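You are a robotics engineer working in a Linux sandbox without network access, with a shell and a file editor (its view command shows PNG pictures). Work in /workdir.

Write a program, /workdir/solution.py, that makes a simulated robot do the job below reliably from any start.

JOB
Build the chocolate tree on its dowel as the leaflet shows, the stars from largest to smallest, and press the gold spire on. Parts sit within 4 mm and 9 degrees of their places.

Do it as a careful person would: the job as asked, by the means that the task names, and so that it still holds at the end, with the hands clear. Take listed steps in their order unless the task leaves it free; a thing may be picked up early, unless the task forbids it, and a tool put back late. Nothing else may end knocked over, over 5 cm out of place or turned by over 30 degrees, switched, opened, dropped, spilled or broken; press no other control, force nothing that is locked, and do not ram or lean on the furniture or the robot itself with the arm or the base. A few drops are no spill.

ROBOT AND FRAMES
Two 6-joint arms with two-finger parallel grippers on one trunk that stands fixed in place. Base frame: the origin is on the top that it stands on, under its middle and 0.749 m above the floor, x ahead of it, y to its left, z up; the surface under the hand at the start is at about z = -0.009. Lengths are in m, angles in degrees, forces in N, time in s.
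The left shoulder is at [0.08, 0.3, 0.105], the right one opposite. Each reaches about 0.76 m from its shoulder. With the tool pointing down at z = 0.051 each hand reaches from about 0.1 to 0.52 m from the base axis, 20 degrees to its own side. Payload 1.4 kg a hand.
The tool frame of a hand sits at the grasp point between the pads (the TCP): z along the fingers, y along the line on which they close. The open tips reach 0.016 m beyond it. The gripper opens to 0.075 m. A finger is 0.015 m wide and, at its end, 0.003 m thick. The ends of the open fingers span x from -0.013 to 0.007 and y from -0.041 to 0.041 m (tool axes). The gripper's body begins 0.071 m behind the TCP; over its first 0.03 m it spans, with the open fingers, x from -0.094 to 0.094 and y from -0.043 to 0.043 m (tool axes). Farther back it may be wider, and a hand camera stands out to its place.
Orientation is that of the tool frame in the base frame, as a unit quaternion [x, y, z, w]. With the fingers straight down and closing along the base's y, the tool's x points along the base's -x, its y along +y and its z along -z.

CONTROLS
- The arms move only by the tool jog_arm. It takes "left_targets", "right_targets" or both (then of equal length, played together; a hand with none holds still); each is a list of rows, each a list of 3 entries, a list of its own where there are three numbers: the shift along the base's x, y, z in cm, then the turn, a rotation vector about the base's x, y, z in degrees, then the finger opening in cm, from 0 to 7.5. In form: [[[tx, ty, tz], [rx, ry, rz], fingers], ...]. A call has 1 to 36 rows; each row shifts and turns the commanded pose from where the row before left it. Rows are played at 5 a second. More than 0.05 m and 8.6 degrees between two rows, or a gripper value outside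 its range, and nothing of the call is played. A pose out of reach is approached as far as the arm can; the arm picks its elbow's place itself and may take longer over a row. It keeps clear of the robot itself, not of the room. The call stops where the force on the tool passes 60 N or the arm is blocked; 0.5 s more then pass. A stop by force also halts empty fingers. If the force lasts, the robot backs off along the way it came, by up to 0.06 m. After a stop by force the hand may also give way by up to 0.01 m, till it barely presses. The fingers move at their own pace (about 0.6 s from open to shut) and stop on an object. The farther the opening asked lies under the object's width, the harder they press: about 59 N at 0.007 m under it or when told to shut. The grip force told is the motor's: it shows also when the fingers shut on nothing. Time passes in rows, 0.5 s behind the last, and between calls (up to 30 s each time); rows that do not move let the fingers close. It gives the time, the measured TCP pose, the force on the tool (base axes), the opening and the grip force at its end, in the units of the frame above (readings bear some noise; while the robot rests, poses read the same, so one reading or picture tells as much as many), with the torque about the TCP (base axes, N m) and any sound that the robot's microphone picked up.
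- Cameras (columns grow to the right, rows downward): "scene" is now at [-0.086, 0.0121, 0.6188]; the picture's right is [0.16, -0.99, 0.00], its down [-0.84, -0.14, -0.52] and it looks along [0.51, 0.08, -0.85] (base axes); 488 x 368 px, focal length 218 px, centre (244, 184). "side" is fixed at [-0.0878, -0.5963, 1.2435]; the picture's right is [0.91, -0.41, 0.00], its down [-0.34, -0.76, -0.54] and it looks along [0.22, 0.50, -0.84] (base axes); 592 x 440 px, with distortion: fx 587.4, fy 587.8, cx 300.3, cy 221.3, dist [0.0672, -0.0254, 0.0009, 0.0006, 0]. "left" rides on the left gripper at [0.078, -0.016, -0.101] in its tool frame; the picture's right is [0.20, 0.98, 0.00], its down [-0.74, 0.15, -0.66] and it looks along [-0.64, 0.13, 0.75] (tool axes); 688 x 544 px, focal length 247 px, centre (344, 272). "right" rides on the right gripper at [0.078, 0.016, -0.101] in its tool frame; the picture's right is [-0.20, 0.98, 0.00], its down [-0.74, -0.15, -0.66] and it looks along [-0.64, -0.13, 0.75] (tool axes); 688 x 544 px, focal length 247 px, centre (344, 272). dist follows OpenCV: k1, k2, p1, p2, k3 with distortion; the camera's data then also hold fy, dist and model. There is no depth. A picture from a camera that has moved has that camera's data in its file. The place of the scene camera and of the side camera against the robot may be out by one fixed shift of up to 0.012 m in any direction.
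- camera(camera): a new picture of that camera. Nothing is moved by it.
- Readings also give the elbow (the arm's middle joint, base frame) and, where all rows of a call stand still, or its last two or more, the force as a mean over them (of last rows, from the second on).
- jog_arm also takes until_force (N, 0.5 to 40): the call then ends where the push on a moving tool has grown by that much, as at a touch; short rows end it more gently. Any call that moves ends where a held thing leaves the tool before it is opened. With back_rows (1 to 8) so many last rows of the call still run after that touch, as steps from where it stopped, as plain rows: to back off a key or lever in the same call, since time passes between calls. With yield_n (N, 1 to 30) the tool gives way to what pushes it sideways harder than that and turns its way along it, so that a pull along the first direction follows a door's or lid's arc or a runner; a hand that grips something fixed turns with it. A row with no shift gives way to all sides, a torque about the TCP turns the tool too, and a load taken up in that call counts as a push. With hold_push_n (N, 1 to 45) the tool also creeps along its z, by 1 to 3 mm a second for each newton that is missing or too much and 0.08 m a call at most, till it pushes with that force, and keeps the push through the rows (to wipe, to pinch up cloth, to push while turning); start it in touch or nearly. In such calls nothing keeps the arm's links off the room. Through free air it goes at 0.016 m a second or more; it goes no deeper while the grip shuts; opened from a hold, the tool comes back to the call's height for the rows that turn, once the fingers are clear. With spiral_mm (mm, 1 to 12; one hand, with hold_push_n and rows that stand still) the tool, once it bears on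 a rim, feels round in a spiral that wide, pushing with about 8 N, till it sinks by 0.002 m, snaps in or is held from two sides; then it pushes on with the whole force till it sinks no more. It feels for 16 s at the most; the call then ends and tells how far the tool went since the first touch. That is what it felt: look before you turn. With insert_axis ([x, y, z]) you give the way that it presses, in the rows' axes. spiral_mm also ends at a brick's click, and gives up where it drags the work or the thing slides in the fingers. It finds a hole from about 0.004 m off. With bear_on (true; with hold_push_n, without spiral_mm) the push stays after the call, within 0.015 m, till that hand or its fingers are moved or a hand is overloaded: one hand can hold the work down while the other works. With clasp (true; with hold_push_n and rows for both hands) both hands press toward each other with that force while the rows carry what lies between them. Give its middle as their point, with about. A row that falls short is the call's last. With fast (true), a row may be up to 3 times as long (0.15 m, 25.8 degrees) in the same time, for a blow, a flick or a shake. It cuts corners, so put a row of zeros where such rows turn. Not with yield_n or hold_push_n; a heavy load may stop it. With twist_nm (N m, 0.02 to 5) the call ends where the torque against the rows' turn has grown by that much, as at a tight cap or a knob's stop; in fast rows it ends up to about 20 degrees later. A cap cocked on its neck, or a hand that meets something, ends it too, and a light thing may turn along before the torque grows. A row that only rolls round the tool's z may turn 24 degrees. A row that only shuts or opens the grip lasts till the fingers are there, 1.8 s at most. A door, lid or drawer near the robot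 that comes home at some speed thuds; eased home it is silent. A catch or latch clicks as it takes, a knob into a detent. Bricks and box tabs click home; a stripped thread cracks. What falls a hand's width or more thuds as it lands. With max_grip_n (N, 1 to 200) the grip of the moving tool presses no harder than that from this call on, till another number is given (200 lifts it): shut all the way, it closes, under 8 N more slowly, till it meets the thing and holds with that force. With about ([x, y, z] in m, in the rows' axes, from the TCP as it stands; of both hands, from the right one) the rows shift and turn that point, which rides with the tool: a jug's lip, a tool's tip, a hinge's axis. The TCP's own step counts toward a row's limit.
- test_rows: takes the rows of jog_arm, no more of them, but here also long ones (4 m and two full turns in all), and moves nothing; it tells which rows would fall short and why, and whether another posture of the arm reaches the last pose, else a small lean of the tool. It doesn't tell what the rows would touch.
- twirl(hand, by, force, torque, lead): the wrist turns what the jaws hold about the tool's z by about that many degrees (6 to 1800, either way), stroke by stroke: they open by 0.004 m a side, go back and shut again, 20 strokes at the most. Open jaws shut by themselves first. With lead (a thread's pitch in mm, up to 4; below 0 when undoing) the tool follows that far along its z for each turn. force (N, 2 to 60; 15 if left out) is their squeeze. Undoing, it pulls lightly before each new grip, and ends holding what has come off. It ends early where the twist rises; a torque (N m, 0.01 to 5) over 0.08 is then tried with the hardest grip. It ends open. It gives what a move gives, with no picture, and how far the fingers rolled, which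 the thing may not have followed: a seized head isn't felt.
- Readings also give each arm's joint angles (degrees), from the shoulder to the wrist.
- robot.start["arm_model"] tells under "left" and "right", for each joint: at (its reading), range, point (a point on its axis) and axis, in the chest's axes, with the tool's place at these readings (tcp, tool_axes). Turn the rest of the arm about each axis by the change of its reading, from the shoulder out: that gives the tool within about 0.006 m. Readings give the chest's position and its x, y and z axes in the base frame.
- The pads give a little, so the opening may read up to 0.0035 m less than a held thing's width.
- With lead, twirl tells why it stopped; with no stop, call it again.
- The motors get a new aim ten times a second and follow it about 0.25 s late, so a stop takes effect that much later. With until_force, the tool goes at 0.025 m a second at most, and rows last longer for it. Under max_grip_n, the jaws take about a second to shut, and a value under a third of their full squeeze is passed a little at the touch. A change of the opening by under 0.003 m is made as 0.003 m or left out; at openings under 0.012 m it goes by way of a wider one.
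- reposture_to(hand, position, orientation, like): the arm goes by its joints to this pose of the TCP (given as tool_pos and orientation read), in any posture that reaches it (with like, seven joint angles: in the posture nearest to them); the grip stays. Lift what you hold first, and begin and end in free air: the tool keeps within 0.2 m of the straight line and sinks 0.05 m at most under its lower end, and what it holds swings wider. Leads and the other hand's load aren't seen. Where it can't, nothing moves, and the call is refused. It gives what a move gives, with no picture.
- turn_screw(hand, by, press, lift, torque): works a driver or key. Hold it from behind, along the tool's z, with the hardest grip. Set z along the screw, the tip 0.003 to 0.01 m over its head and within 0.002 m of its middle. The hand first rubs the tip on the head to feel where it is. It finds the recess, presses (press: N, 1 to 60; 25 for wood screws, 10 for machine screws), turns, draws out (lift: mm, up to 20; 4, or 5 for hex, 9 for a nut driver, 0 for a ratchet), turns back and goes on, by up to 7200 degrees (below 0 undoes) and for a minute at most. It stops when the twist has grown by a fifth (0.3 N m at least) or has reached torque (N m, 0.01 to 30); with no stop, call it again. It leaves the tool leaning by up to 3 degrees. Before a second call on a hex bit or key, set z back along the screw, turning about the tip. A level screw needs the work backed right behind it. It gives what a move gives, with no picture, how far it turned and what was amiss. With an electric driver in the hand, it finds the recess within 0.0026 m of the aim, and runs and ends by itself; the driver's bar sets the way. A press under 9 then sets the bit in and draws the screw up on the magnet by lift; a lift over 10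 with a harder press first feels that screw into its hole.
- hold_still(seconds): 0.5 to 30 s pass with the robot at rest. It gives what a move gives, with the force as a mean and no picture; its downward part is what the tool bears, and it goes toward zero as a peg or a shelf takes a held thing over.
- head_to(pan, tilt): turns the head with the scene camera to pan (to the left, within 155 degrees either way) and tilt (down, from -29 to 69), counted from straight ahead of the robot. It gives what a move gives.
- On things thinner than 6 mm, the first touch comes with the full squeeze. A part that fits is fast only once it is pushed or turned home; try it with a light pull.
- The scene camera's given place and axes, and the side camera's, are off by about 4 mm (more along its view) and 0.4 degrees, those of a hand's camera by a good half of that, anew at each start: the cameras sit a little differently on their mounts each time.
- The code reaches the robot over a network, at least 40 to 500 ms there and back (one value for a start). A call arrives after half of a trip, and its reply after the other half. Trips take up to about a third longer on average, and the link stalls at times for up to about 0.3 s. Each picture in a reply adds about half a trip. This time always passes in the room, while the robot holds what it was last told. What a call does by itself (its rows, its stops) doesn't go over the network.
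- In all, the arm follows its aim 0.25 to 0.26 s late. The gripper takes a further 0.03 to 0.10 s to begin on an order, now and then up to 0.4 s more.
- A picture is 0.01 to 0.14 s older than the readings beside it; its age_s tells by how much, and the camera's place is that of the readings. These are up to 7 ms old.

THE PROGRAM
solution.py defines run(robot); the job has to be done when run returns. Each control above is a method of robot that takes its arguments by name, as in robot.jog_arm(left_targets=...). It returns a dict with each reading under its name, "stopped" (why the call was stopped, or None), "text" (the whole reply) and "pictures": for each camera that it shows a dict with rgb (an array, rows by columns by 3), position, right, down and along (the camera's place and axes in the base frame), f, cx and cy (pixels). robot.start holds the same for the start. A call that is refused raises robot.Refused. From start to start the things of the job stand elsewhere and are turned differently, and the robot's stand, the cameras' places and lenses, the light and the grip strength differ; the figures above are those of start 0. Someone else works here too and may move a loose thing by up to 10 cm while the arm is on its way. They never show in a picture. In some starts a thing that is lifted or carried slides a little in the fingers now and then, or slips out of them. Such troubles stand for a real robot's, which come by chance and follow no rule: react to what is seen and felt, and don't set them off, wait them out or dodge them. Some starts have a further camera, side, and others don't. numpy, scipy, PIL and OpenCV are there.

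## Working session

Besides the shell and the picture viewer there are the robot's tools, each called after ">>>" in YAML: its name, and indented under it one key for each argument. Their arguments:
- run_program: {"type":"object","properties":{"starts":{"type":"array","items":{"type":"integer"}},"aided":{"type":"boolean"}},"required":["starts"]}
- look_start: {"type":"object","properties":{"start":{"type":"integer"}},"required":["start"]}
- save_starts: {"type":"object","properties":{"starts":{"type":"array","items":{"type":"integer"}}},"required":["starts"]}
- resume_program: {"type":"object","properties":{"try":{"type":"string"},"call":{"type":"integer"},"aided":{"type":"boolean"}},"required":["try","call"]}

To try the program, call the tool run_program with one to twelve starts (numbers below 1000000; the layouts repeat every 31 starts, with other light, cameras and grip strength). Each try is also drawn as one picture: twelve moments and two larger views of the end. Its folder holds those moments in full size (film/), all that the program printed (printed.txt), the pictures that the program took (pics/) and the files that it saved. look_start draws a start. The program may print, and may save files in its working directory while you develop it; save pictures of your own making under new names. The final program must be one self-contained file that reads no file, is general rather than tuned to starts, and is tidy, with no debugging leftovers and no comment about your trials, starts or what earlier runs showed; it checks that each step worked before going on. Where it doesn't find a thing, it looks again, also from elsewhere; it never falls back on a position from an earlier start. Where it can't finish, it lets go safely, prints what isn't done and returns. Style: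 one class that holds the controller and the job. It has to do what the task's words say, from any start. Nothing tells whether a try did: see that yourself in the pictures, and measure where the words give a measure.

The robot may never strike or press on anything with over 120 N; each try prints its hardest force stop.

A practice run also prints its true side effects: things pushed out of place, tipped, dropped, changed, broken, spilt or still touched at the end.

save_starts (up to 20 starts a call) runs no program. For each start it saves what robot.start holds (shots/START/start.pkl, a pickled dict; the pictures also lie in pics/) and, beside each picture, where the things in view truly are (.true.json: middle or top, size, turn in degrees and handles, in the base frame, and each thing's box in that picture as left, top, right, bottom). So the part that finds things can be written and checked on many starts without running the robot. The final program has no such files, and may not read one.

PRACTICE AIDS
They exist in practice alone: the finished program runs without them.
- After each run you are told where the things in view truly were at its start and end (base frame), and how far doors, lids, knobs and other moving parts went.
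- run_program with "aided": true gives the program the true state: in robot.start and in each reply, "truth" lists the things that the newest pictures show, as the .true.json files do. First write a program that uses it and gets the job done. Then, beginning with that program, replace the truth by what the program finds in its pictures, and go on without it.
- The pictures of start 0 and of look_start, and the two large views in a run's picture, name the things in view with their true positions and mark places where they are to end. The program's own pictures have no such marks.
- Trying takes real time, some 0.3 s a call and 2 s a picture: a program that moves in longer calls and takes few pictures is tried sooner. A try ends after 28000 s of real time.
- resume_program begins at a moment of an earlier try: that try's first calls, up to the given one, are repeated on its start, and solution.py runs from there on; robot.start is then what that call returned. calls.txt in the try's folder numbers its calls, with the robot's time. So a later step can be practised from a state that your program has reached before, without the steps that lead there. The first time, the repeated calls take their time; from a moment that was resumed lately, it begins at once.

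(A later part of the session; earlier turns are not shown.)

```bash
cd /workdir; cat src/b_mind.py
```

```text
class ChocolateTree:
    """The controller and the job."""

    CELL = 2 * MM
    GRID = vec(*np.meshgrid(np.arange(-0.06, 0.78, CELL), np.arange(-0.75, 0.75, CELL), indexing="ij"), 0)

    def __init__(self, robot):
        self.robot = robot
        self.rng = np.random.default_rng(1)
        self.state, self.cov = np.zeros(0), np.zeros((0, 0))
        self.table = self.unknowns([7 * MM], -4 * MM)
        self.head_shift = self.unknowns([5 * MM] * 3)
        self.head_mount = self.unknowns([3 * MM, 3 * MM, 5 * MM] + [0.4 * DEG] * 3)
        self.head_drift = self.unknowns([0.5 * MM] * 3 + [0.06 * DEG] * 3)
        self.arms = {name: self.new_arm(name, side) for name, side in (("left", 1), ("right", -1))}
        self.foot, self.leaflet = self.new_thing("foot"), self.new_thing("leaflet")
        self.parts = [self.new_thing(name) for name in ORDER]
        self.things = [self.foot, self.leaflet] + self.parts
        self.stack, self.stray, self.snapped, self.head = [], None, False, None
        self.firmness = len(FIRMER) - 2
        self.stand = [box((-58, 58), (-58, 58), (-20, 50)),
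                      convex([vec(x + dx, y, z) for x, z in ((0, 0), (-0.14, 0.45))
                              for dx in (-0.025, 0.025) for y in (-0.025, 0.025)])]
        self.plates = [box((18, 102), (y - 103, y + 103), (-20, 16)) for y in (-300, 300)]
        self.spots = self.GRID[::10, ::10].reshape(-1, 3)
        self.interest = prospect(self.spots)
        self.territory = [vec(x, y, 0) for x in (0.0, 0.45) for y in (-0.4, 0.4)]
        self.note(robot.start)

    # ------------------------------------------------------------ the filter

    def unknowns(self, sigmas, means=0.0):
        """Adds values to the filter; gives their slots."""
        slots = slice(len(self.state), len(self.state) + len(sigmas))
        self.state = np.r_[self.state, np.zeros(len(sigmas)) + means]
        self.cov = np.pad(self.cov, (0, len(sigmas)))
        self.cov[slots, slots] = np.diag(np.square(sigmas))
        return Record(at=slots, sigmas=np.array(sigmas))

    def new_arm(self, name, side):
        start = self.robot.start
        read = frame(start[name + "_tool_pos"], Rotation.from_quat(start[name + "_orientation"]).as_matrix())
        q = arm_joints(side, read)
        return Record(
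            name=name, side=side, q=q, aim=q, slack=np.zeros(6), opening=MAX_GAP, views=[], snags=[],
            load=None, camera=inverse(read) @ picture_pose(start["pictures"][name]),
            base=self.unknowns([6 * MM, 5 * MM, 4 * MM, 0.3 * DEG, 0.4 * DEG, 0], [8 * MM, 0, 0, 0, -0.8 * DEG, 0]),
            zero=self.unknowns(np.array([1, 0.8, 1.2, 2, 2.5, 3]) * DEG, np.array([0, 0, 0, 1, 0, 0]) * DEG),
            sag=self.unknowns(np.array([0, 0.04, 0.08, 0.2, 0.3, 0.05]) * DEG,
                              np.array([0, 0.04, 0.03, 0.3, -0.4, 0]) * DEG),
            play=self.unknowns(np.full(6, 0.025 * DEG), np.array([0.13, 0.02, 0, 0, 0.04, 0.05]) * DEG),
            drift=self.unknowns(np.array([0.06, 0.05, 0.06, 0.12, 0.12, 0.12]) * DEG),
            mount=self.unknowns([2.8 * MM] * 3 + [0.3 * DEG] * 3))

    def new_thing(self, name):
        """Its holder is None until it is found, then the table, an arm or the foot."""
        return Record(name=name, shape=SHAPES[name], error=self.unknowns(np.zeros(6)), holder=None,
                      rest=np.eye(4), misses=0, sightings=0, droops=0)

    def fade(self, values, kept):
        """Lets passing errors be drawn anew, but for a share that is kept."""
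        self.state[values.at] *= kept
        self.cov[values.at] *= kept
        self.cov[:, values.at] *= kept
        self.cov[values.at, values.at] += np.diag(values.sigmas ** 2 * (1 - kept ** 2))

    def loosen(self, thing, sigmas):
        self.cov[thing.error.at, thing.error.at] += np.diag(np.square(sigmas))

    def assign(self, thing, holder, rest, sigmas):
        """Starts a thing afresh at a pose in its holder's frame."""
        thing.holder, thing.rest, thing.misses = holder, rest, 0
        self.fade(thing.error, 0)
        self.loosen(thing, sigmas)

    def linearise(self, pose_of):
        """A pose that depends on the state, and how its own step changes with the state."""
        poses = pose_of(self.state + np.vstack([0 * self.state, 1e-6 * np.eye(len(self.state))]))
        return poses[0], to_step(inverse(poses[0]) @ poses[1:]).T / 1e-6

    def absorb(self, slopes, info, pull, floor):
        """The Kalman update for a measured step, given in information form."""
        cross = self.cov @ slopes.T
        gain = cross @ np.linalg.inv(np.eye(6) + info @ (slopes @ cross + floor))
        self.state += gain @ pull
        self.cov -= gain @ info @ cross.T
        self.cov = (self.cov + self.cov.T) / 2

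    # ------------------------------------------------------------ where things truly are

    def mounting(self, arm, state):
        return frame(arm_base(arm.side)) @ to_pose(state[..., arm.base.at]) @ frame(-arm_base(arm.side))

    def joint_errors(self, arm, q, state):
        return (state[..., arm.zero.at] + state[..., arm.sag.at] * weight_torques(arm.side, q)
                - state[..., arm.play.at] * arm.slack + state[..., arm.drift.at])

    def tool(self, arm, state=None, q=None):
        """The true pose of a tool, now or at other joint readings."""
        state, q = self.state if state is None else state, arm.q if q is None else q
        return self.mounting(arm, state) @ arm_chain(arm.side, q + self.joint_errors(arm, q, state))[2]

    def solve(self, arm, tool):
        """The joint readings at which a tool truly has a pose."""
        q = arm_joints(arm.side, inverse(self.mounting(arm, self.state)) @ tool)
        return q - self.joint_errors(arm, q - self.state[arm.zero.at], self.state)

    def level(self):
        return self.state[self.table.at][0]

    def held_pose(self, thing, state=None):
        """The pose of a thing in its holder's frame."""
        error = (self.state if state is None else state)[..., thing.error.at]
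        return frame(thing.rest[:3, 3] + error[..., :3], turn(error[..., 3:]) @ thing.rest[:3, :3])

    def pose(self, thing, state=None):
        state = self.state if state is None else state
        if thing.holder is self.table:
            carrier = frame(state[..., self.table.at] * UP)
        elif thing.holder is self.foot:
            carrier = self.pose(self.foot, state)
        else:
            carrier = self.tool(thing.holder, state)
        return carrier @ self.held_pose(thing, state)

    def eye(self, view, state):
        if view.arm is None:
            error = state[..., self.head_mount.at] + state[..., self.head_drift.at]
            return frame(state[..., self.head_shift.at]) @ view.pose @ to_pose(error)
        return self.tool(view.arm, state) @ view.arm.camera @ to_pose(state[..., view.arm.mount.at])

    def known(self):
        return [thing for thing in self.things if thing.holder is not None]

    def link_balls(self, arm, q):
        """Balls that fill an arm from its base to its wrist, and their radii."""
        points = arm_chain(arm.side, q + self.state[arm.zero.at])[0]
        stations = np.r_[0, np.linspace(1, 2, 7), np.linspace(2, 3, 7)[1:], 3.5, 4]
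        blend = np.maximum(0, 1 - abs(stations[:, None] - np.arange(6)))
        radii = np.array([52, 48, 42, 42, 42, 42, 48, 52, 50, 42, 40, 40, 42, 45, 42, 40]) * MM
        return apply(self.mounting(arm, self.state), blend @ points), radii

    # ------------------------------------------------------------ seeing

    def note(self, reply):
        self.reply = reply
        self.snapped |= "heard: snap" in reply["text"]
        for name, arm in self.arms.items():
            axes = Rotation.from_quat(reply[name + "_orientation"]).as_matrix()
            self.follow(arm, frame(reply[name + "_tool_pos"], axes))
            arm.gap = reply[name + "_finger_gap"]

    def follow(self, arm, read):
        q = arm_joints(arm.side, read)
        way = norm(q - arm.q)
        if way > 0.3 * DEG:
            self.fade(arm.drift, 0.9 * np.exp(-way / (30 * DEG)))
        arm.slack = np.clip(arm.slack + (q - arm.q) / (0.2 * DEG), -1, 1)
        arm.q = q

    def view_of(self, picture, arm):
        pose = picture_pose(picture)
        if arm:
            self.follow(arm, pose @ inverse(arm.camera))
        else:
            self.fade(self.head_drift, 0)
        raw = picture["rgb"].astype(np.float32)
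        image = cv2.GaussianBlur(raw, (0, 0), 0.7)
        view = Record(arm=arm, pose=pose, image=image, focal=picture["f"], size=np.array(raw.shape[1::-1]),
                      centre=np.array([picture["cx"], picture["cy"]]) - 0.5, fits={},
                      fine_field=edge_field(image, 5), field=edge_field(cv2.GaussianBlur(raw, (0, 0), 1.2), 7))
        if arm:
            uv = np.stack(np.meshgrid(*[np.arange(2, n, 4) for n in view.size]), -1)
            rays = vec(*np.moveaxis((uv - view.centre) / view.focal, -1, 0), 1).reshape(-1, 3)
            camera = arm.camera @ to_pose(self.state[arm.mount.at])
            hand = screened(self.hand(arm).pieces, apply(camera, rays), camera[:3, 3], 2 * MM)
            view.field *= cv2.resize(1 - hand.reshape(uv.shape[:2]).astype(np.float32), view.size)[..., None]
        view.wide_field = cv2.GaussianBlur(view.field, (0, 0), 1.5)
        return view

    @staticmethod
    def hand(arm):
        return gripper(round(arm.gap / MM * 5) / 5)

    def occlusion(self, view, state, but=None):
        """A test for points in the camera's frame: does the robot or a known thing hide them?"""
        eye = self.eye(view, state)
        solids = [(t.shape.pieces, self.pose(t, state)) for t in self.known() if t is not but]
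        solids += [(self.hand(arm).pieces, self.tool(arm, state)) for arm in self.arms.values()]
        solids = [(pieces, inverse(pose) @ eye) for pieces, pose in solids + [(self.stand + self.plates, np.eye(4))]]
        centres, radii = map(np.concatenate, zip(*[self.link_balls(a, a.q) for a in self.arms.values()]))

        def hidden(points):
            hit = passes_within(apply(eye, points), eye[:3, 3], centres, radii).any(1)
            for pieces, local in solids:
                grow = min(2 * norm(local[:3, 3]) / view.focal, 5 * MM)
                hit |= screened(pieces, apply(local, points), local[:3, 3], grow)
            return hit

        return hidden

    def match(self, view, thing, slack=np.zeros(6)):
        """Fits a thing where the filter expects it, with more slack in its pose if so asked."""
        pose, slopes = self.linearise(lambda x: inverse(self.eye(view, x)) @ self.pose(thing, x))
        own = slopes[:, thing.error.at] * slack
        spread = slopes @ self.cov @ slopes.T + own @ own.T
        hidden = self.occlusion(view, self.state, thing)
        outline = trace(view, thing.shape, pose, hidden)
        if len(outline.uv) < 8:
            return None
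        step = sweep(view, outline, pose, spread, self.rng)
        guess = self.state + self.cov @ slopes.T @ np.linalg.solve(spread + 1e-10 * np.eye(6), step)
        fit = fit_outline(view, thing.shape, pose, spread, step, self.occlusion(view, guess, thing))
        if fit:
            fit.slopes, fit.slack, fit.eye = slopes, slack, inverse(pose)[:3, 3]
            fit.doubt = np.sqrt(((outline.slopes @ spread) * outline.slopes).sum(1).mean()) * pose[2, 3] / view.focal
        return fit

    def accept(self, view, thing, fit):
        self.loosen(thing, fit.slack)
        bent = np.repeat([0.05 * MM + 0.06 * norm(fit.step[:3]), 0.03 * DEG + 0.06 * norm(fit.step[3:])], 3)
        # A hand sees its own load at a shallow angle, and misjudges how far away that is.
        depth = np.r_[fit.eye, 0, 0, 0] * 0.01 * (thing.holder is view.arm)
        self.absorb(fit.slopes, fit.info, fit.pull, np.diag(bent ** 2) + np.outer(depth, depth))
        thing.misses, thing.sightings = 0, thing.sightings + 1
        view.fits[id(thing)] = fit

    def track(self, view, thing):
        """Updates the filter with a thing in a picture, or counts a miss; gives the share that should show."""
        fit = self.match(view, thing)
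        if fit is None or fit.doubt > 8 * MM and thing.shape.radius < 25 * MM:
            return 0
        shown = fit.outline.shown
        needed = 0.5 + 2 / len(fit.outline.uv) + min(0.1, 15 * fit.doubt) + 0.1 * (1 - shown)
        good = fit.quality > needed and fit.surprise < 25
        shaky = not good or fit.quality < 0.8 and any(thing is arm.load for arm in self.arms.values())
        if shaky and fit.doubt < 4 * MM and shown > 0.4 and len(fit.outline.uv) > 13:
            loose = self.match(view, thing, self.leeway(thing))
            if loose and loose.quality > max(needed + 0.1, fit.quality + 0.1 * (fit.surprise < 25)):
                fit, good = loose, True
            elif fit.quality < 0.4 and shown > 0.6:
                thing.misses += 1
        if good:
            self.accept(view, thing, fit)
        return shown

    def leeway(self, thing):
        """How far a thing may have shifted unnoticed: on the table, on the dowel or in the fingers."""
        if thing.holder is self.table:
            return looseness(5 * MM, 6 * DEG, 0, 0)
        if thing.holder is self.foot:
            return looseness(0.3 * MM, 8 * DEG, MM, DEG)
        return np.array([2.5 * MM, 0.5 * MM, 2.5 * MM, 2 * DEG, 6 * DEG, 2 * DEG])

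    def calibrate_mount(self, view):
        """Fits the open fingers, which tells how the hand camera sits."""
        arm = view.arm
        pose, slopes = self.linearise(lambda x: inverse(arm.camera @ to_pose(x[..., arm.mount.at])))
        shape = solid(self.hand(arm).edges, [])
        spread = slopes @ self.cov @ slopes.T
        field = edge_field(cv2.GaussianBlur(view.image, (0, 0), 1.0), 7)
        bare = Record(**{**vars(view), "field": field, "wide_field": cv2.GaussianBlur(field, (0, 0), 1.5)})
        fit = fit_outline(view, shape, pose, spread, sweep(bare, trace(view, shape, pose), pose, spread, self.rng))
        if fit and fit.quality > 0.6:
            self.absorb(slopes, fit.info, fit.pull, np.diag([0.4 * MM] * 3 + [0.2 * DEG] * 3) ** 2)

    def study(self, view):
        """Follows every known thing in a picture, those most easily told apart first."""
        eye = self.eye(view, self.state)

        def prominence(thing):
            way = middle(thing.name, self.pose(thing)) - eye[:3, 3]
            return min(thing.shape.radius, 0.05) / norm(way) * (0.3 + abs(way[2]) / norm(way))

        order = sorted(self.known(), key=prominence, reverse=True)
        if not self.calibrated(view.arm):
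            order.sort(key=lambda thing: thing is not self.foot)
        for thing in order:
            if thing is not self.leaflet and prominence(thing) * view.focal > 3:
                self.track(view, thing)
        for part in self.parts:
            if part.holder is self.table and part.misses > min(part.sightings - 1, 1):
                self.forget(part)
        if any(id(part) in view.fits for part in self.stack):
            self.foot.misses = 0

    def suspect(self, place, reach):
        """Draws the search to the table round a place."""
        away = norm((self.spots - place)[:, :2])
        self.interest = np.maximum(self.interest, np.exp(-(away / reach) ** 2) / reach)

    def forget(self, part):
        """Gives a part up as lost, to be looked for around its last place first."""
        self.interest = np.maximum(self.interest, prospect(self.spots) * 0.05)
        place = self.pose(part)[:3, 3]
        self.suspect(place, 0.13)
        if norm((place - self.dowel(0))[:2]) < 20 * MM:
            self.stray = part
        part.holder, part.sightings, part.shape = None, 0, SHAPES[part.name]

    def identify(self, view, place, radius, tint, hidden):
        """The best fitting kind of thing for a patch on the table: its merit, name and pose."""
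        light, red, yellow = np.median(tint, 0)
        likely = {name: 0.45 < radius / (notch * MM) < 2.3 for name, (_, notch) in STARS.items()}
        likely.update(trunk=light < -0.1 and 8 * MM < radius < 38 * MM,
                      ring=radius < 28 * MM and light > -0.3 and red + yellow < 0.45,
                      spire=radius < 36 * MM and np.percentile(tint[:, 2], 80) > 0.4)
        camera = inverse(self.eye(view, self.state)) @ frame(self.level() * UP)
        trials = []
        for name in filter(likely.get, likely):
            yaws = np.arange(0, 60, 12) if name in STARS else np.arange(0, 360, 15) if name == "spire" else [0]
            reach = 4 if name == "ring" else 7
            shifts = vec(*np.mgrid[-reach:reach + 1, -reach:reach + 1].reshape(2, -1), 0) * 3 * MM
            for yaw in yaws:
                pose = camera @ lying(name, place, yaw * DEG)
                outline = trace(view, SHAPES[name], pose, spacing=3.0)
                if len(outline.uv) > 5:
                    uv = pixels(view, apply(pose, outline.place) + (shifts @ camera[:3, :3].T)[:, None])
                    score = agreement(view.field, uv, outline.normals) @ outline.weight / outline.weight.sum()
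                    trials.append((score.max(), name, lying(name, place + shifts[score.argmax()], yaw * DEG)))
        best = (0, None, None)
        for score, name, rest in sorted(trials, key=lambda trial: -trial[0])[:6]:
            if score < 0.25:
                break
            ways = np.kron(np.eye(2), rest[:3, :3].T) * looseness(2 * MM, 4 * DEG, MM, 0)
            shape, pose, spread = SHAPES[name], camera @ rest, ways @ ways.T
            step = sweep(view, trace(view, shape, pose), pose, spread, self.rng, 600)
            fit = fit_outline(view, shape, pose, spread, step, hidden)
            if fit and fit.outline.shown > 0.6:
                rest = rest @ to_pose(fit.step)
                merit = fit.quality - 0.3 * np.average(np.minimum(abs(fit.miss), 1), weights=fit.outline.weight)
                if merit - 0.1 * (name in STARS) > best[0]:
                    rest = lying(name, middle(name, rest) * [1, 1, 0], yaw_of(name, rest))
                    best = (merit - 0.1 * (name in STARS), name, rest)
        return best

    def discover(self, view):
        """Looks over the table in a picture for the things that aren't known."""
        eye = self.eye(view, self.state)
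        cells = apply(inverse(eye), self.GRID + (self.level() + 8 * MM) * UP)
        uv, far = pixels(view, cells), norm(cells)
        steep = eye[2, 3] / far
        valid = in_picture(view, uv) & (steep > 0.42) & (cells[..., 2] > 0.03) & (far < 4.6 * MM * view.focal)
        hidden = self.occlusion(view, self.state)
        free = valid[::2, ::2].copy()
        free[free] = ~hidden(cells[::2, ::2][free])
        valid &= np.kron(free, np.ones((2, 2), bool))[:len(valid), :valid.shape[1]]
        if valid[::8, ::8].sum() < 20:
            return
        plain = ndimage.minimum_filter(valid, 15) & (far < 1.8 * MM * view.focal) & (steep > 0.55)
        self.interest[plain[::10, ::10].ravel()] *= 0.25
        tint = tint_map(view, uv, valid)
        finds = []
        for (i, j), radius in blobs(tint, valid):
            patch = tint[max(i - 4, 0):i + 5, max(j - 4, 0):j + 5].reshape(-1, 3)
            if prospect(self.GRID[i, j]) > 0:
                finds.append(self.identify(view, self.GRID[i, j], radius * self.CELL, patch, hidden))
        for merit, name, rest in sorted(finds, key=lambda find: -find[0]):
            part = next((t for t in self.parts if t.name == name and t.holder is None), None)
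            if merit < 0.35 or part is None or not self.vacant(name, rest):
                continue
            self.assign(part, self.table, rest, looseness(6 * MM, 8 * DEG * (name in STARS or name == "spire")))
            fit = self.match(view, part)
            unmistakable = [t.name for t in self.parts if t.name in STARS and t.holder is None] == [name]
            if (merit > 0.5 or unmistakable) and fit and fit.quality > 0.55:
                self.accept(view, part, fit)
                self.territory.append(rest[:3, 3])
            else:
                part.holder = None
                self.suspect(rest[:3, 3], 0.03)

    def vacant(self, name, rest):
        """Whether no known part or foot lies where a thing would."""
        return all(norm((middle(name, rest) - middle(t.name, self.pose(t)))[:2])
                   > 0.55 * (SHAPES[name].radius + t.shape.radius)
                   for t in self.known() if t.holder is self.table and t is not self.leaflet)

    def locate(self, view, thing):
        """Searches a whole picture for the foot or the leaflet; if that fails, all stays as it was."""
        eye, old = self.eye(view, self.state), self.held_pose(thing)
        before = self.state.copy(), self.cov.copy(), dict(vars(thing))
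        if thing is self.foot:
            places, turns = self.GRID[30:360:3, 100:-100:3].reshape(-1, 3), np.zeros(1)
            sigmas = looseness(6 * MM, 12 * DEG * (len(self.stack) > 1), 0, 0)
        else:
            places, turns = self.GRID[200::5, ::5].reshape(-1, 3), np.arange(-50, 51, 4) * DEG
            sigmas = looseness(6 * MM, 2 * DEG, 0, 0)
        yaws = (heading_of(places - eye[:3, 3]) - np.pi / 2)[:, None] + turns
        rests = frame(places[:, None], turn(yaws[..., None] * UP)).reshape(-1, 4, 4)
        camera = inverse(eye) @ frame(self.level() * UP)
        scores = rank_poses(view, thing.shape, camera @ rests, vec(0, -0.45, 0.6))
        if thing.holder is not None:
            scores -= 0.2 * (norm(rests[:, :3, 3] - old[:3, 3]) > 0.14)
            rests[:, :3, :3] = old[:3, :3]
        fits = []
        for _ in range(8):
            rest = rests[scores.argmax()]
            scores[norm(rests[:, :3, 3] - rest[:3, 3]) < 20 * MM] = -1
            self.assign(thing, self.table, rest, sigmas)
            fit = self.match(view, thing)
            if fit and fit.outline.shown > 0.3:
                fits.append((fit.quality * (0.7 + 0.3 * fit.outline.shown), rest, fit))
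        merit, rest, fit = max(fits, key=lambda f: f[0], default=(0, None, None))
        if merit > (0.62 if thing is self.foot else 0.55):
            thing.rest = rest
            self.accept(view, thing, fit)
        else:
            self.state, self.cov, fields = before
            vars(thing).update(fields)

    def calibrated(self, arm, limit=0.7 * DEG):
        """Whether the direction of a hand camera is known to within a limit."""
        slopes = self.linearise(lambda x: self.eye(Record(arm=arm), x))[1][3:]
        return np.trace(slopes @ self.cov @ slopes.T) < limit ** 2
```

```bash
cd /workdir; cat src/c_move.py src/d_plan.py
```

```text
    def look(self, arm):
        """Takes and studies a picture of a hand camera."""
        view = self.view_of(self.robot.camera(camera=arm.name)["pictures"][arm.name], arm)
        if len(arm.views) < 3 and arm.gap > 60 * MM and arm.load is None:
            self.calibrate_mount(view)
        arm.views.append(arm.q)
        self.study(view)
        if self.foot.misses:
            self.glance(self.foot)
        if len(self.known()) < len(self.things) and self.calibrated(arm, 1.2 * DEG):
            self.discover(view)
        return view

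    def glance(self, thing):
        """Looks for the foot or the leaflet with the head camera; tells whether it is seen."""
        view = self.view_of(self.robot.camera(camera="scene")["pictures"]["scene"], None)
        shown = 1 if thing.holder is None else self.track(view, thing)
        if id(thing) not in view.fits and (shown > 0.5 or thing.misses):
            self.locate(view, thing)
        self.head = view.pose[:3, 3]
        return id(thing) in view.fits

    def overview(self, thing):
        """Turns the head until the foot or the leaflet is seen."""
        for pan, tilt in ((0, 52), (25, 42), (-25, 50), (10, 62), (45, 50), (0, 58)):
            if self.glance(thing):
                return
            self.note(self.robot.head_to(pan=pan, tilt=tilt))
        raise RuntimeError(f"the {thing.name} can't be found")

    # ------------------------------------------------------------ keeping clear

    def other(self, arm):
        return next(a for a in self.arms.values() if a is not arm)

    def balls(self, arm, q, opening, load=None):
        """Balls round an arm's links, hand and load, for a batch of joint readings."""
        local = gripper(round(opening / MM)).balls
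        if load is not None:
            rim = apply(self.held_pose(load), load.shape.edges[::len(load.shape.edges) // 50, :3])
            if not self.well_held(load):
                rim = np.r_[rim, rim @ turn(vec(0, -50 * DEG, 0))]
            local = np.r_[local, np.c_[rim, np.full(len(rim), 2 * MM)]]
        links, radii = self.link_balls(arm, q)
        return np.concatenate([links, apply(self.tool(arm, q=q), local[:, :3])], -2), np.r_[radii, local[:, 3]]

    def clearance(self, arm, q, opening, load=None, but=(), table=True, far=0.06):
        """The room round an arm at each of a batch of joint readings, up to far."""
        centres, radii = self.balls(arm, q, opening, load)
        body, body_radii = centres[:, :5], radii[:5]
        centres, radii = centres[:, 6:], radii[6:]
        room = np.full(centres.shape[:2], far)
        if table:
            room = np.minimum(room, centres[..., 2] - radii - self.level())
        fence = ConvexHull(np.array(self.territory)[:, :2]).equations
        room = np.minimum(room, 0.15 - (centres[..., :2] @ fence[:, :2].T + fence[:, 2]).max(-1) - radii)
        solids = [(t.shape.pieces, self.pose(t), 12 * MM * (t is self.leaflet)) for t in self.known()
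                  if t is not load and not any(t is b for b in but)]
        for pieces, pose, doubt in solids + [(self.stand, np.eye(4), 6 * MM), (self.plates, np.eye(4), 6 * MM)]:
            local = apply(inverse(pose), centres)
            for piece in pieces:
                near = norm(local - piece.centre) < piece.radius + radii + far
                depth = (local[near] @ piece.planes[:, :3].T + piece.planes[:, 3]).max(-1)
                depth -= doubt + np.broadcast_to(radii, near.shape)[near]
                if pieces is self.plates:
                    # Their place is known only roughly, and a part may lie right beside them.
                    depth = np.maximum(depth, 4 * MM + depth / 8)
                room[near] = np.minimum(room[near], depth)
        own = norm(centres[:, 10:, None] - body[:, None]) - radii[10:, None] - body_radii
        mate = self.other(arm)
        others, other_radii = self.balls(mate, mate.q, mate.opening)
        bulky = other_radii > 8 * MM
        across = np.sqrt(np.maximum((centres ** 2).sum(-1)[..., None] - 2 * centres @ others[bulky].T
                                    + (others[bulky] ** 2).sum(-1), 0)) - radii[:, None] - other_radii[bulky]
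        return np.min([room.min(1), own.min((1, 2)) - 5 * MM, across.min((1, 2)) - 20 * MM], 0)

    def vias(self, arm, ends, wildness, count=200):
        """Random joint readings between two others, raised and drawn in, the nearest to both first."""
        rng = self.rng
        blend = np.clip(rng.uniform(-0.5, 1.5, (count, 1)), 0, 1)
        tools = self.tool(arm, q=ends[0] + blend * (ends[1] - ends[0]))
        inward = (arm_base(arm.side) - tools[:, :3, 3]) * [1, 1, 0]
        places = tools[:, :3, 3] + inward * rng.uniform(-0.3 * wildness, 0.65, (count, 1))
        places[:, 2] = np.minimum(places[:, 2] + rng.uniform(-0.1, 0.3, count), 0.33 + 0.1 * wildness)
        spin, tip = wildness * rng.normal(size=(2, count, 1)) * 0.5
        vias = self.solve(arm, frame(places, turn(spin * UP) @ tools[:, :3, :3] @ turn(tip * vec(0, 1, 0))))
        vias[:, 0] += wildness * rng.normal(size=count) * 0.3
        vias = vias[(joint_room(vias) > 4 * DEG) & (abs(vias[:, 4] - np.pi / 2) < 65 * DEG)]
        return vias[np.argsort(joint_distance(vias[:, None], ends).sum(1))]

    def route(self, arm, goal):
        """Joint readings to pass through on a clear way to a goal, found by growing a tree from each end."""
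        ends = np.array([arm.q, goal])
        spare = self.clearance(arm, ends, arm.opening, arm.load) - 3 * MM

        def clear(q):
            needed = np.minimum((spare + 0.08 * joint_distance(q[:, None], ends)).min(1), margin)
            return self.clearance(arm, q, arm.opening, arm.load, far=margin + 0.03) >= needed

        def advance(a, b):
            """How far a straight way is clear, and whether that is all of it."""
            way = np.linspace(a, b, int(joint_distance(a, b) / (12 * MM)) + 3)
            blocked = np.flatnonzero(~clear(way))
            return (way[max(blocked[0] - 2, 0)], False) if len(blocked) else (b, True)

        def grow(tree, via):
            """Adds a branch towards a via; a tree holds the whole way to each of its nodes."""
            branch = min(tree, key=lambda way: joint_distance(way[-1], via))
            node, there = advance(branch[-1], via)
            tree.append(branch + [node])
            return there

        trees = [[ends[0]]], [[ends[1]]]
        for wildness, margin in ((0.3, 24 * MM), (0.7, 22 * MM), (1, 17 * MM), (1, 13 * MM), (1.3, 10 * MM)):
            margin += 16 * MM * (len(arm.views) < 4)
            vias = np.r_[ends[1:], self.vias(arm, ends, wildness)]
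            for k, via in enumerate(vias[clear(vias)][:50]):
                first, second = trees[::1 if k % 2 == 0 else -1]
                grow(first, via)
                if grow(second, first[-1][-1]):
                    path, stops = trees[0][-1] + trees[1][-1][-2::-1], [0]
                    while stops[-1] < len(path) - 1:
                        stops.append(next(i for i in range(len(path) - 1, 0, -1)
                                          if i == stops[-1] + 1 or advance(path[stops[-1]], path[i])[1]))
                    return np.array(path)[stops[1:]]
        raise self.snag(arm, goal, "has no clear way")

    @staticmethod
    def snag(arm, q, trouble):
        """Notes a posture that couldn't be had, so that plans shun it; gives the error to raise."""
        arm.snags.append(q)
        return RuntimeError(f"the {arm.name} arm {trouble}")

    # ------------------------------------------------------------ moving

    def rows(self, arm, aims):
        poses = arm_chain(arm.side, np.vstack([arm.aim, aims]))[2]
        shifts = np.diff(poses[:, :3, 3], axis=0) * 100
        turns = turn_vector(poses[1:, :3, :3] @ np.swapaxes(poses[:-1, :3, :3], 1, 2)) / DEG
        return [[s.tolist(), t.tolist(), min(arm.opening * 100, 7.5)] for s, t in zip(shifts, turns)]

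    def drive(self, arm, aims, **options):
        """Plays joint aims as rows; raises if the arm is stopped or loses its load."""
        for chunk in np.array_split(aims, (len(aims) - 1) // 36 + 1):
            reply = self.robot.jog_arm(**{arm.name + "_targets": self.rows(arm, chunk)}, **options)
            self.note(reply)
            trouble = reply["stopped"] or ("out of reach" in reply["text"] and "a pose was out of reach")
            arm.aim = arm.q if trouble else chunk[-1]
            if arm.load is not None and (arm.gap < arm.held_gap - 8 * MM or "left the tool" in str(trouble)):
                name = arm.load.name
                self.forget(arm.load)
                arm.load = None
                raise RuntimeError(f"the {name} slipped out of the fingers")
            if trouble:
                raise self.snag(arm, aims[-1], f"was stopped: {trouble}")

    def paced(self, arm, start, goal, stride):
        """Joint aims from a start to a goal, eased in and out, the tool going a stride a row at most."""
        poses = arm_chain(arm.side, np.linspace(start, goal, 21))[2]
        steps = to_step(inverse(poses[:-1]) @ poses[1:])
        count = int(32 * max(norm(steps[:, :3]).max() / stride, norm(steps[:, 3:]).max() / (8 * DEG))) + 1
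        return start + np.outer(eased(count), goal - start)

    def travel(self, arm, tool):
        """Takes a tool to a pose by a clear way."""
        goal = self.solve(arm, tool)
        if joint_room(goal) < DEG:
            raise self.snag(arm, goal, "can't reach a pose")
        stops = np.vstack([arm.aim, self.route(arm, goal)])
        legs = []
        for a, b in zip(stops, stops[1:]):
            room = self.clearance(arm, np.linspace(a, b, 12)[2:-2], arm.opening, arm.load).min()
            legs.append(self.paced(arm, a, b, np.clip(1.3 * room, 15 * MM, 32 * MM if arm.load else 45 * MM)))
        aims = np.vstack([np.vstack([leg, leg[-1]]) for leg in legs])
        trial = self.rows(arm, aims[::-(len(aims) // 36 + 1)][::-1])
        if "fall short" in self.robot.test_rows(**{arm.name + "_targets": trial})["text"]:
            raise self.snag(arm, goal, "can't follow its way")
        self.drive(arm, aims)

    def glide(self, arm, tool, stride=15 * MM, point=np.zeros(3)):
        """Takes a point of the tool straight to its place at a pose nearby, keeping the lead that the aim has."""
        start = self.tool(arm) @ frame(point)
        step = to_step(inverse(start) @ tool @ frame(point))
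        count = int(1.6 * max(norm(step[:3]) / stride, norm(step[3:]) / (5 * DEG))) + 1
        way = self.solve(arm, start @ to_pose(np.outer(eased(count), step)) @ frame(-point))
        if joint_room(way).min() < min(0, joint_room(arm.q)):
            raise self.snag(arm, way[-1], "can't reach a pose")
        aims = way + np.clip(arm.aim - arm.q, -1.5 * DEG, 1.5 * DEG)
        self.drive(arm, np.vstack([aims, aims[-1]]))

    def settle(self, arm, tool, tolerance=0.6 * MM, point=np.zeros(3), tries=5):
        """Corrects the aim by the readings until a point of the tool rests where it should, or is held off."""
        target = apply(tool, point[None])[0]
        for _ in range(tries):
            now = self.tool(arm)
            askew = norm(to_step(inverse(now) @ tool)[3:]) > 0.7 * DEG
            held_off = norm(self.reply[arm.name + "_contact_force"]) > 25
            if held_off or norm(apply(now, point[None])[0] - target) < tolerance and not askew:
                return
            axes = (tool if askew else now)[:3, :3]
            change = self.solve(arm, frame(target - axes @ point, axes)) - arm.q
            self.drive(arm, [arm.aim + 0.75 * np.clip(change, -2 * DEG, 2 * DEG)])

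    def fingers(self, arm, opening, **options):
        arm.opening = min(opening, MAX_GAP)
        self.drive(arm, [arm.aim] * 2, **options)

    def park(self, arm):
        """Folds an arm back over its own side, away from the tree."""
        headings = arm.side * np.array([15, 35, 55, -5]) * DEG
        tools = frame(arm_base(arm.side) * [1, 1, 0] + 0.2 * bearing(headings) + 0.29 * UP,
                      attitude(headings, 45 * DEG))
        tool = tools[np.minimum(norm((tools[:, :3, 3] - self.dowel(0))[:, :2]), 0.25).argmax()]
        if norm(self.tool(arm)[:3, 3] - tool[:3, 3]) > 30 * MM:
            self.travel(arm, tool)

    def park_both(self):
        for arm in self.arms.values():
            self.park(arm)

    # ------------------------------------------------------------ looking round

    def viewpoints(self, arm, targets, distances, tilts=(-10, 40), count=900):
        """Random clear tool poses whose camera has one of the targets in the open part of its picture."""
        rng = self.rng
        targets = targets[rng.integers(len(targets), size=count)]
        headings = heading_of(targets - arm_base(arm.side)) + rng.normal(size=count) * 40 * DEG
        axes = attitude(headings, rng.uniform(*tilts, count) * DEG) @ arm.camera[:3, :3]
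        rays = vec(rng.uniform(-0.6, 0.6, count), rng.uniform(-0.75, -0.25, count), 1)
        rays *= (rng.uniform(*distances, count) / norm(rays))[:, None]
        tools = frame(targets - (axes @ rays[..., None])[..., 0], axes) @ inverse(arm.camera)
        q = self.solve(arm, tools)
        fine = np.flatnonzero((joint_room(q) > 8 * DEG) & (tools[:, 2, 3] > 0.11))[:250]
        fine = fine[self.clearance(arm, q[fine], arm.opening, arm.load) > 50 * MM] if len(fine) else fine
        return tools[fine], q[fine]

    @staticmethod
    def in_sight(arm, tools, points, farthest):
        """For each tool pose and point, whether the hand camera would see it past the gripper."""
        seen = apply(inverse(tools @ arm.camera), points)
        u, v = np.moveaxis(seen[..., :2] / np.maximum(seen[..., 2:], MM), -1, 0)
        return (abs(u) < 1.25) & (abs(v) < 1) & ((v < -0.2) | (abs(u) > 0.8)) & (norm(seen) < farthest)

    def visit(self, arm, tools, scores):
        """Goes to the best of some poses that can be reached; tells whether there was one."""
        for k in np.argsort(-scores)[:4]:
            try:
                self.travel(arm, tools[k])
                return True
            except RuntimeError:
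                if norm(arm.aim - arm.q) == 0:
                    self.park(arm)
        return False

    def survey_options(self, arm):
        """Views for an arm, rated by the unsearched table and the landmarks they show, and by novelty."""
        chances = self.interest / self.interest.sum()
        marks = np.array([middle(t.name, self.pose(t)) for t in self.known() if t is not self.leaflet])
        targets = np.r_[self.spots[self.rng.choice(len(chances), 30, p=chances)], marks]
        tools, q = self.viewpoints(arm, targets if len(arm.views) > 1 else self.dowel(0.05)[None], (0.2, 0.38))
        eyes = (tools @ arm.camera)[:, None, :3, 3]
        shown = self.in_sight(arm, tools, self.spots, 0.44) & (eyes[..., 2] > 0.58 * norm(eyes - self.spots))
        novelty = np.min([norm((q - past) * [0.5, 0.7, 0.7, 1, 1, 0.7]) for past in arm.views + [arm.q]], 0)
        scores = np.sqrt(self.in_sight(arm, tools, marks, 0.4).sum(1)) * (0.3 + np.minimum(novelty, 1))
        if len(self.known()) < len(self.things):
            scores = 0.3 * scores + 6 * (shown @ chances) * (scores > 0 if len(arm.views) < 5 else 1)
        if len(arm.views) < 5:
            rim = self.dowel(FOOT_TOP) + self.foot.shape.radius * bearing(np.arange(8) * np.pi / 4)
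            centres, radii = self.balls(arm, q, arm.opening)
            scores = scores * [0.3 ** passes_within(rim, self.head, c, radii).any(1).sum() for c in centres]
        return Record(arm=arm, tools=tools, scores=scores, shown=shown)

    def survey(self, options):
        """Takes a view. An arm that isn't calibrated yet goes by the foot, so that must not have been moved."""
        arm = options.arm
        if self.visit(arm, options.tools, options.scores):
            if self.calibrated(arm) or self.glance(self.foot) or len(arm.views) >= 5:
                self.interest[options.shown[options.scores.argmax()]] *= 0.4
                self.look(arm)

    def search(self, wanted, most=14):
        """Looks over the table from ever new places until wanted() gives what it is after."""
        for _ in range(most):
            if wanted():
                break
            options = max(map(self.survey_options, self.arms.values()), key=lambda o: o.scores.max(initial=-1))
            self.park(self.other(options.arm))
            self.survey(options)
        return wanted()

    def inspect(self, arm, thing, tries=3):
        """Looks at a thing from new places; gives its fit once it is seen."""
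        for _ in range(tries):
            if thing.holder is None:
                return None
            target = middle(thing.name, self.pose(thing))[None]
            tools, q = self.viewpoints(arm, target, (0.16, 0.3), (0, 60))
            down = (tools @ arm.camera)[:, :3, 3] - target
            scores = np.minimum(norm(q - arm.q), 0.6) - 2 * norm(down) - 2 * abs(down[:, 2] / norm(down) - 0.6)
            if self.visit(arm, tools, scores) and id(thing) in (view := self.look(arm)).fits:
                return view.fits[id(thing)]
        return None

    def watch(self, arm):
        """Sets the free arm's camera on the dowel's tip from the side; gives that arm if it could."""
        mate, tip = self.other(arm), self.dowel(DOWEL_TOP)
        tools, q = self.viewpoints(mate, tip[None], (0.2, 0.42), (30, 75))
        sight = (tools @ mate.camera)[:, :3, 3] - tip
        tool = self.tool(arm)
        ahead = np.cross(tool[:3, 1], UP)
        scores = (norm(np.cross(sight, ahead)[:, 2:]) - 0.5 * abs(sight[:, 2]) + 0.2 * sight @ ahead) / norm(sight)
        scores -= 2 * norm(sight) + 0.1 * norm(q - mate.q)
        apart = norm((tools[:, :3, 3] - tip)[:, :2]) > 0.14
        return mate if self.visit(mate, tools[apart], scores[apart]) else None

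    # ------------------------------------------------------------ planning

    def dowel(self, height):
        return self.pose(self.foot)[:3, 3] + height * UP

    def seat(self):
        """The height above the table at which the next part comes to rest."""
        return FOOT_TOP + sum(part.shape.height for part in self.stack)

    def floor(self, part):
        return self.pose(part)[2, 3] if part.holder is self.foot else self.level()

    def due_yaw(self, name):
        """The yaw at which the topmost star has its tips over the notches of the one below."""
        yaws = np.array([yaw_of(t.name, self.pose(t)) for t in self.stack if t.name in STARS and t.name != name])
        if name not in STARS or not len(yaws):
            return None
        yaws = yaws + 30 * DEG * np.arange(len(yaws), 0, -1)
        return yaws[-1] + wrap(yaws - yaws[-1], 60 * DEG).mean() / 2

    def burden(self, arm, tools, opening, but, offsets, least=2 * MM):
        """How awkward a batch of tool poses is, shifted by each offset; infinite where one can't be had."""
        q = np.array([self.solve(arm, moved(tools, offset)) for offset in offsets])
        spare = joint_room(q).min(0)
        cost = np.where(spare > 3 * DEG, np.maximum(0, 1 - spare / (18 * DEG)) ** 2 * 3, np.inf)
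        cost += 0.3 * (q[0, :, 4] - np.pi / 2) ** 2 + 0.1 * q[0, :, 5] ** 2
        cost += sum(2 * np.exp(-(joint_distance(q, snag).min(0) / 0.07) ** 2) for snag in arm.snags)
        fine = np.isfinite(cost)
        if fine.any():
            room = self.clearance(arm, q[[0, -1]][:, fine].reshape(-1, 6), opening, None, but, False, 15 * MM)
            room = room.reshape(2, -1).min(0)
            cost[fine] += np.where(room > least, 3 * (1 - room / (15 * MM)) ** 2, np.inf)
        return cost

    def grips(self, part, pose, hover=HOVER):
        """Every way to take a part that lies at a pose, with its cost."""
        tilts = np.arange(-35, 51, 5) * DEG
        headings, tilts = (a.ravel() for a in np.meshgrid(grip_headings(part.name, pose), tilts))
        tools = grip_pose(part.name, pose, self.floor(part), headings, tilts)
        helds = inverse(tools) @ pose
        skews = abs(helds[:, 1, 2])
        ways = []
        for arm in self.arms.values():
            costs = self.burden(arm, tools, open_width(part.name), [part], [0 * UP, hover * UP]) + 12 * skews
            costs += (np.minimum(tilts + 15 * DEG, 0) / (20 * DEG)) ** 2
            ways += [Record(arm=arm, heading=headings[k], tilt=tilts[k], held=helds[k], skew=skews[k],
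                            hover=hover, cost=costs[k], spots=[]) for k in np.flatnonzero(np.isfinite(costs))]
        return ways

    def lowest(self, part, held):
        """How far down the dowel a part that is held so can be brought."""
        return DOWEL_TOP - 4 * MM if part.name == "spire" else max(self.seat(), DOWEL_TOP - headroom(held))

    def threading(self, arm, part, held):
        """The cost of threading a part that an arm holds so, and the best headings at the tip and below."""
        tilt, lowest = upright_tilt(held), self.lowest(part, held)
        fall = lowest - self.seat()
        if tilt < -5 * DEG or fall > (3 * MM if part.name in STARS else 75 * MM):
            return np.inf, 0, 0
        headings, yaw = np.arange(-180, 180, 10) * DEG, self.due_yaw(part.name)
        if yaw is not None:
            headings += heading_of(np.cross(upright_pose(held, UP, 0.0, yaw)[:3, 1], UP))

        def costs(height, rise):
            return self.burden(arm, upright_pose(held, self.dowel(height), headings), grip_width(part.name),
                               [part, self.foot] + self.stack, [0 * UP, rise * UP], 8 * MM)

        top, way = costs(DOWEL_TOP - 7 * MM, APPROACH + 7 * MM), DOWEL_TOP - lowest
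        middle_way, bottom = costs(lowest + way / 3, way / 3), costs(lowest, way / 3)
        ends = np.arange(0, 36, 1 if yaw is None else 6)[:, None]
        twists = np.array([0, -2, 2, -4, 4, -6, 6])[:1 if way < 20 * MM else None]
        total = (top[(ends + twists) % 36] + middle_way[(ends + twists // 2) % 36] / 2 + bottom[ends]) / 2.5
        total += abs(twists) * 0.3
        end, twist = np.unravel_index(total.argmin(), total.shape)
        comfort = (tilt - (85 if part.name == "spire" else 35) * DEG) / (25 * DEG)
        heading = headings[ends[end, 0]]
        return total.min() + (fall / 0.04) ** 2 + comfort ** 2, heading + twists[twist] * 10 * DEG, heading

    def direct(self, part, pose, known):
        """The cheapest way to take a part from a pose and thread it; known keeps threadings once worked out."""
        best = Record(cost=np.inf)
        for way in self.grips(part, pose):
            if way.skew > 0.15:
                continue
            key = way.arm.name, round(upright_tilt(way.held) / DEG)
            if key not in known:
                known[key] = self.threading(way.arm, part, way.held)[0]
            way.cost += known[key]
            best = min(best, way, key=lambda w: w.cost)
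        return best

    def free_spots(self, part):
        """Places between the things where a part can lie in the open, the roomiest in the middle first."""
        spots = self.spots[(abs(self.spots[:, 1]) < 0.42) & (abs(self.spots[:, 0] - 0.33) < 0.19)]
        room = np.full(len(spots), 0.06 + part.shape.radius)
        for thing in self.known():
            if thing is not part and thing.holder is self.table:
                local = apply(inverse(self.pose(thing)), spots + (self.level() + 8 * MM) * UP)
                for piece in thing.shape.pieces:
                    room = np.minimum(room, (local @ piece.planes[:, :3].T + piece.planes[:, 3]).max(1))
        room -= max(part.shape.radius, part.shape.height / 2)
        order = np.argsort(0.12 * norm(spots - [0.33, 0, 0]) - room + self.rng.uniform(0, 0.03, len(spots)))
        return spots[order[room[order] > 15 * MM]]

    def relay(self, arm, part, held, spot, known):
        """The cost of putting a held part down on a spot to thread it from there, and the best heading."""
        headings = np.arange(-180, 180, 20) * DEG
        tools = resting_pose(part.name, held, spot + self.level() * UP, headings)
        costs = self.burden(arm, tools, open_width(part.name), [part], [0 * UP, HOVER * UP], 6 * MM)
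        order = np.argsort(costs)[:1 if part.name in ("ring", "trunk") else 18:2]
        return min(((costs[k] / 2 + min(self.direct(part, tools[k] @ held, known).cost, 50), headings[k])
                    for k in order[np.isfinite(costs[order])]), default=(np.inf, 0))

    def plan(self, part):
        """How to get a part onto the dowel: a grip, with a spot to put it down first where that helps."""
        known = {}
        best = self.direct(part, self.pose(part), known)
        if best.cost < DETOUR + 1.5:
            return best
        grips = self.grips(part, self.pose(part))
        if min([way.cost for way in grips], default=np.inf) > 6:
            grips += self.grips(part, self.pose(part), 0.6 * HOVER)
        grips.sort(key=lambda way: way.cost + (way.tilt - 25 * DEG) ** 2)
        for count, spot in enumerate(self.free_spots(part)[:60] if grips else []):
            if count > 10 and best.cost < 20:
                break
            way = grips[min(int(self.rng.exponential(count / 3)), len(grips) - 1)]
            cost = DETOUR + way.cost + self.relay(way.arm, part, way.held, spot, known)[0]
            if cost < best.cost:
                best = Record(**{**vars(way), "cost": cost, "spots": [spot]})
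        if best.cost == np.inf:
            raise RuntimeError(f"no way was found to bring the {part.name} to the dowel")
        return best

    def pressing(self, tip):
        """The arm and heading for a push down on a place: the soft wrist should have a short lever."""
        headings = np.arange(0, 360, 3) * DEG
        tools = pressing_pose(tip, headings)
        ways = []
        for arm in self.arms.values():
            costs = self.burden(arm, tools, 0, self.stack[-1:], [0 * UP, APPROACH * UP], 8 * MM)
            q = self.solve(arm, tools)
            lead = PRESS * press_lead(arm.side, q)
            costs += (norm(lead) / (10 * DEG)) ** 2 + np.maximum(0, DEG - joint_room(q + lead)) / DEG
            costs += np.maximum(0, abs(q[:, 4] - np.pi / 2) - 77 * DEG) / DEG + self.rng.uniform(0, 0.3, len(costs))
            ways.append((costs.min(), arm, headings[costs.argmin()]))
        cost, arm, heading = min(ways, key=lambda way: way[0])
        if cost == np.inf:
            raise RuntimeError("the top of the tree is out of reach")
        return arm, heading
```

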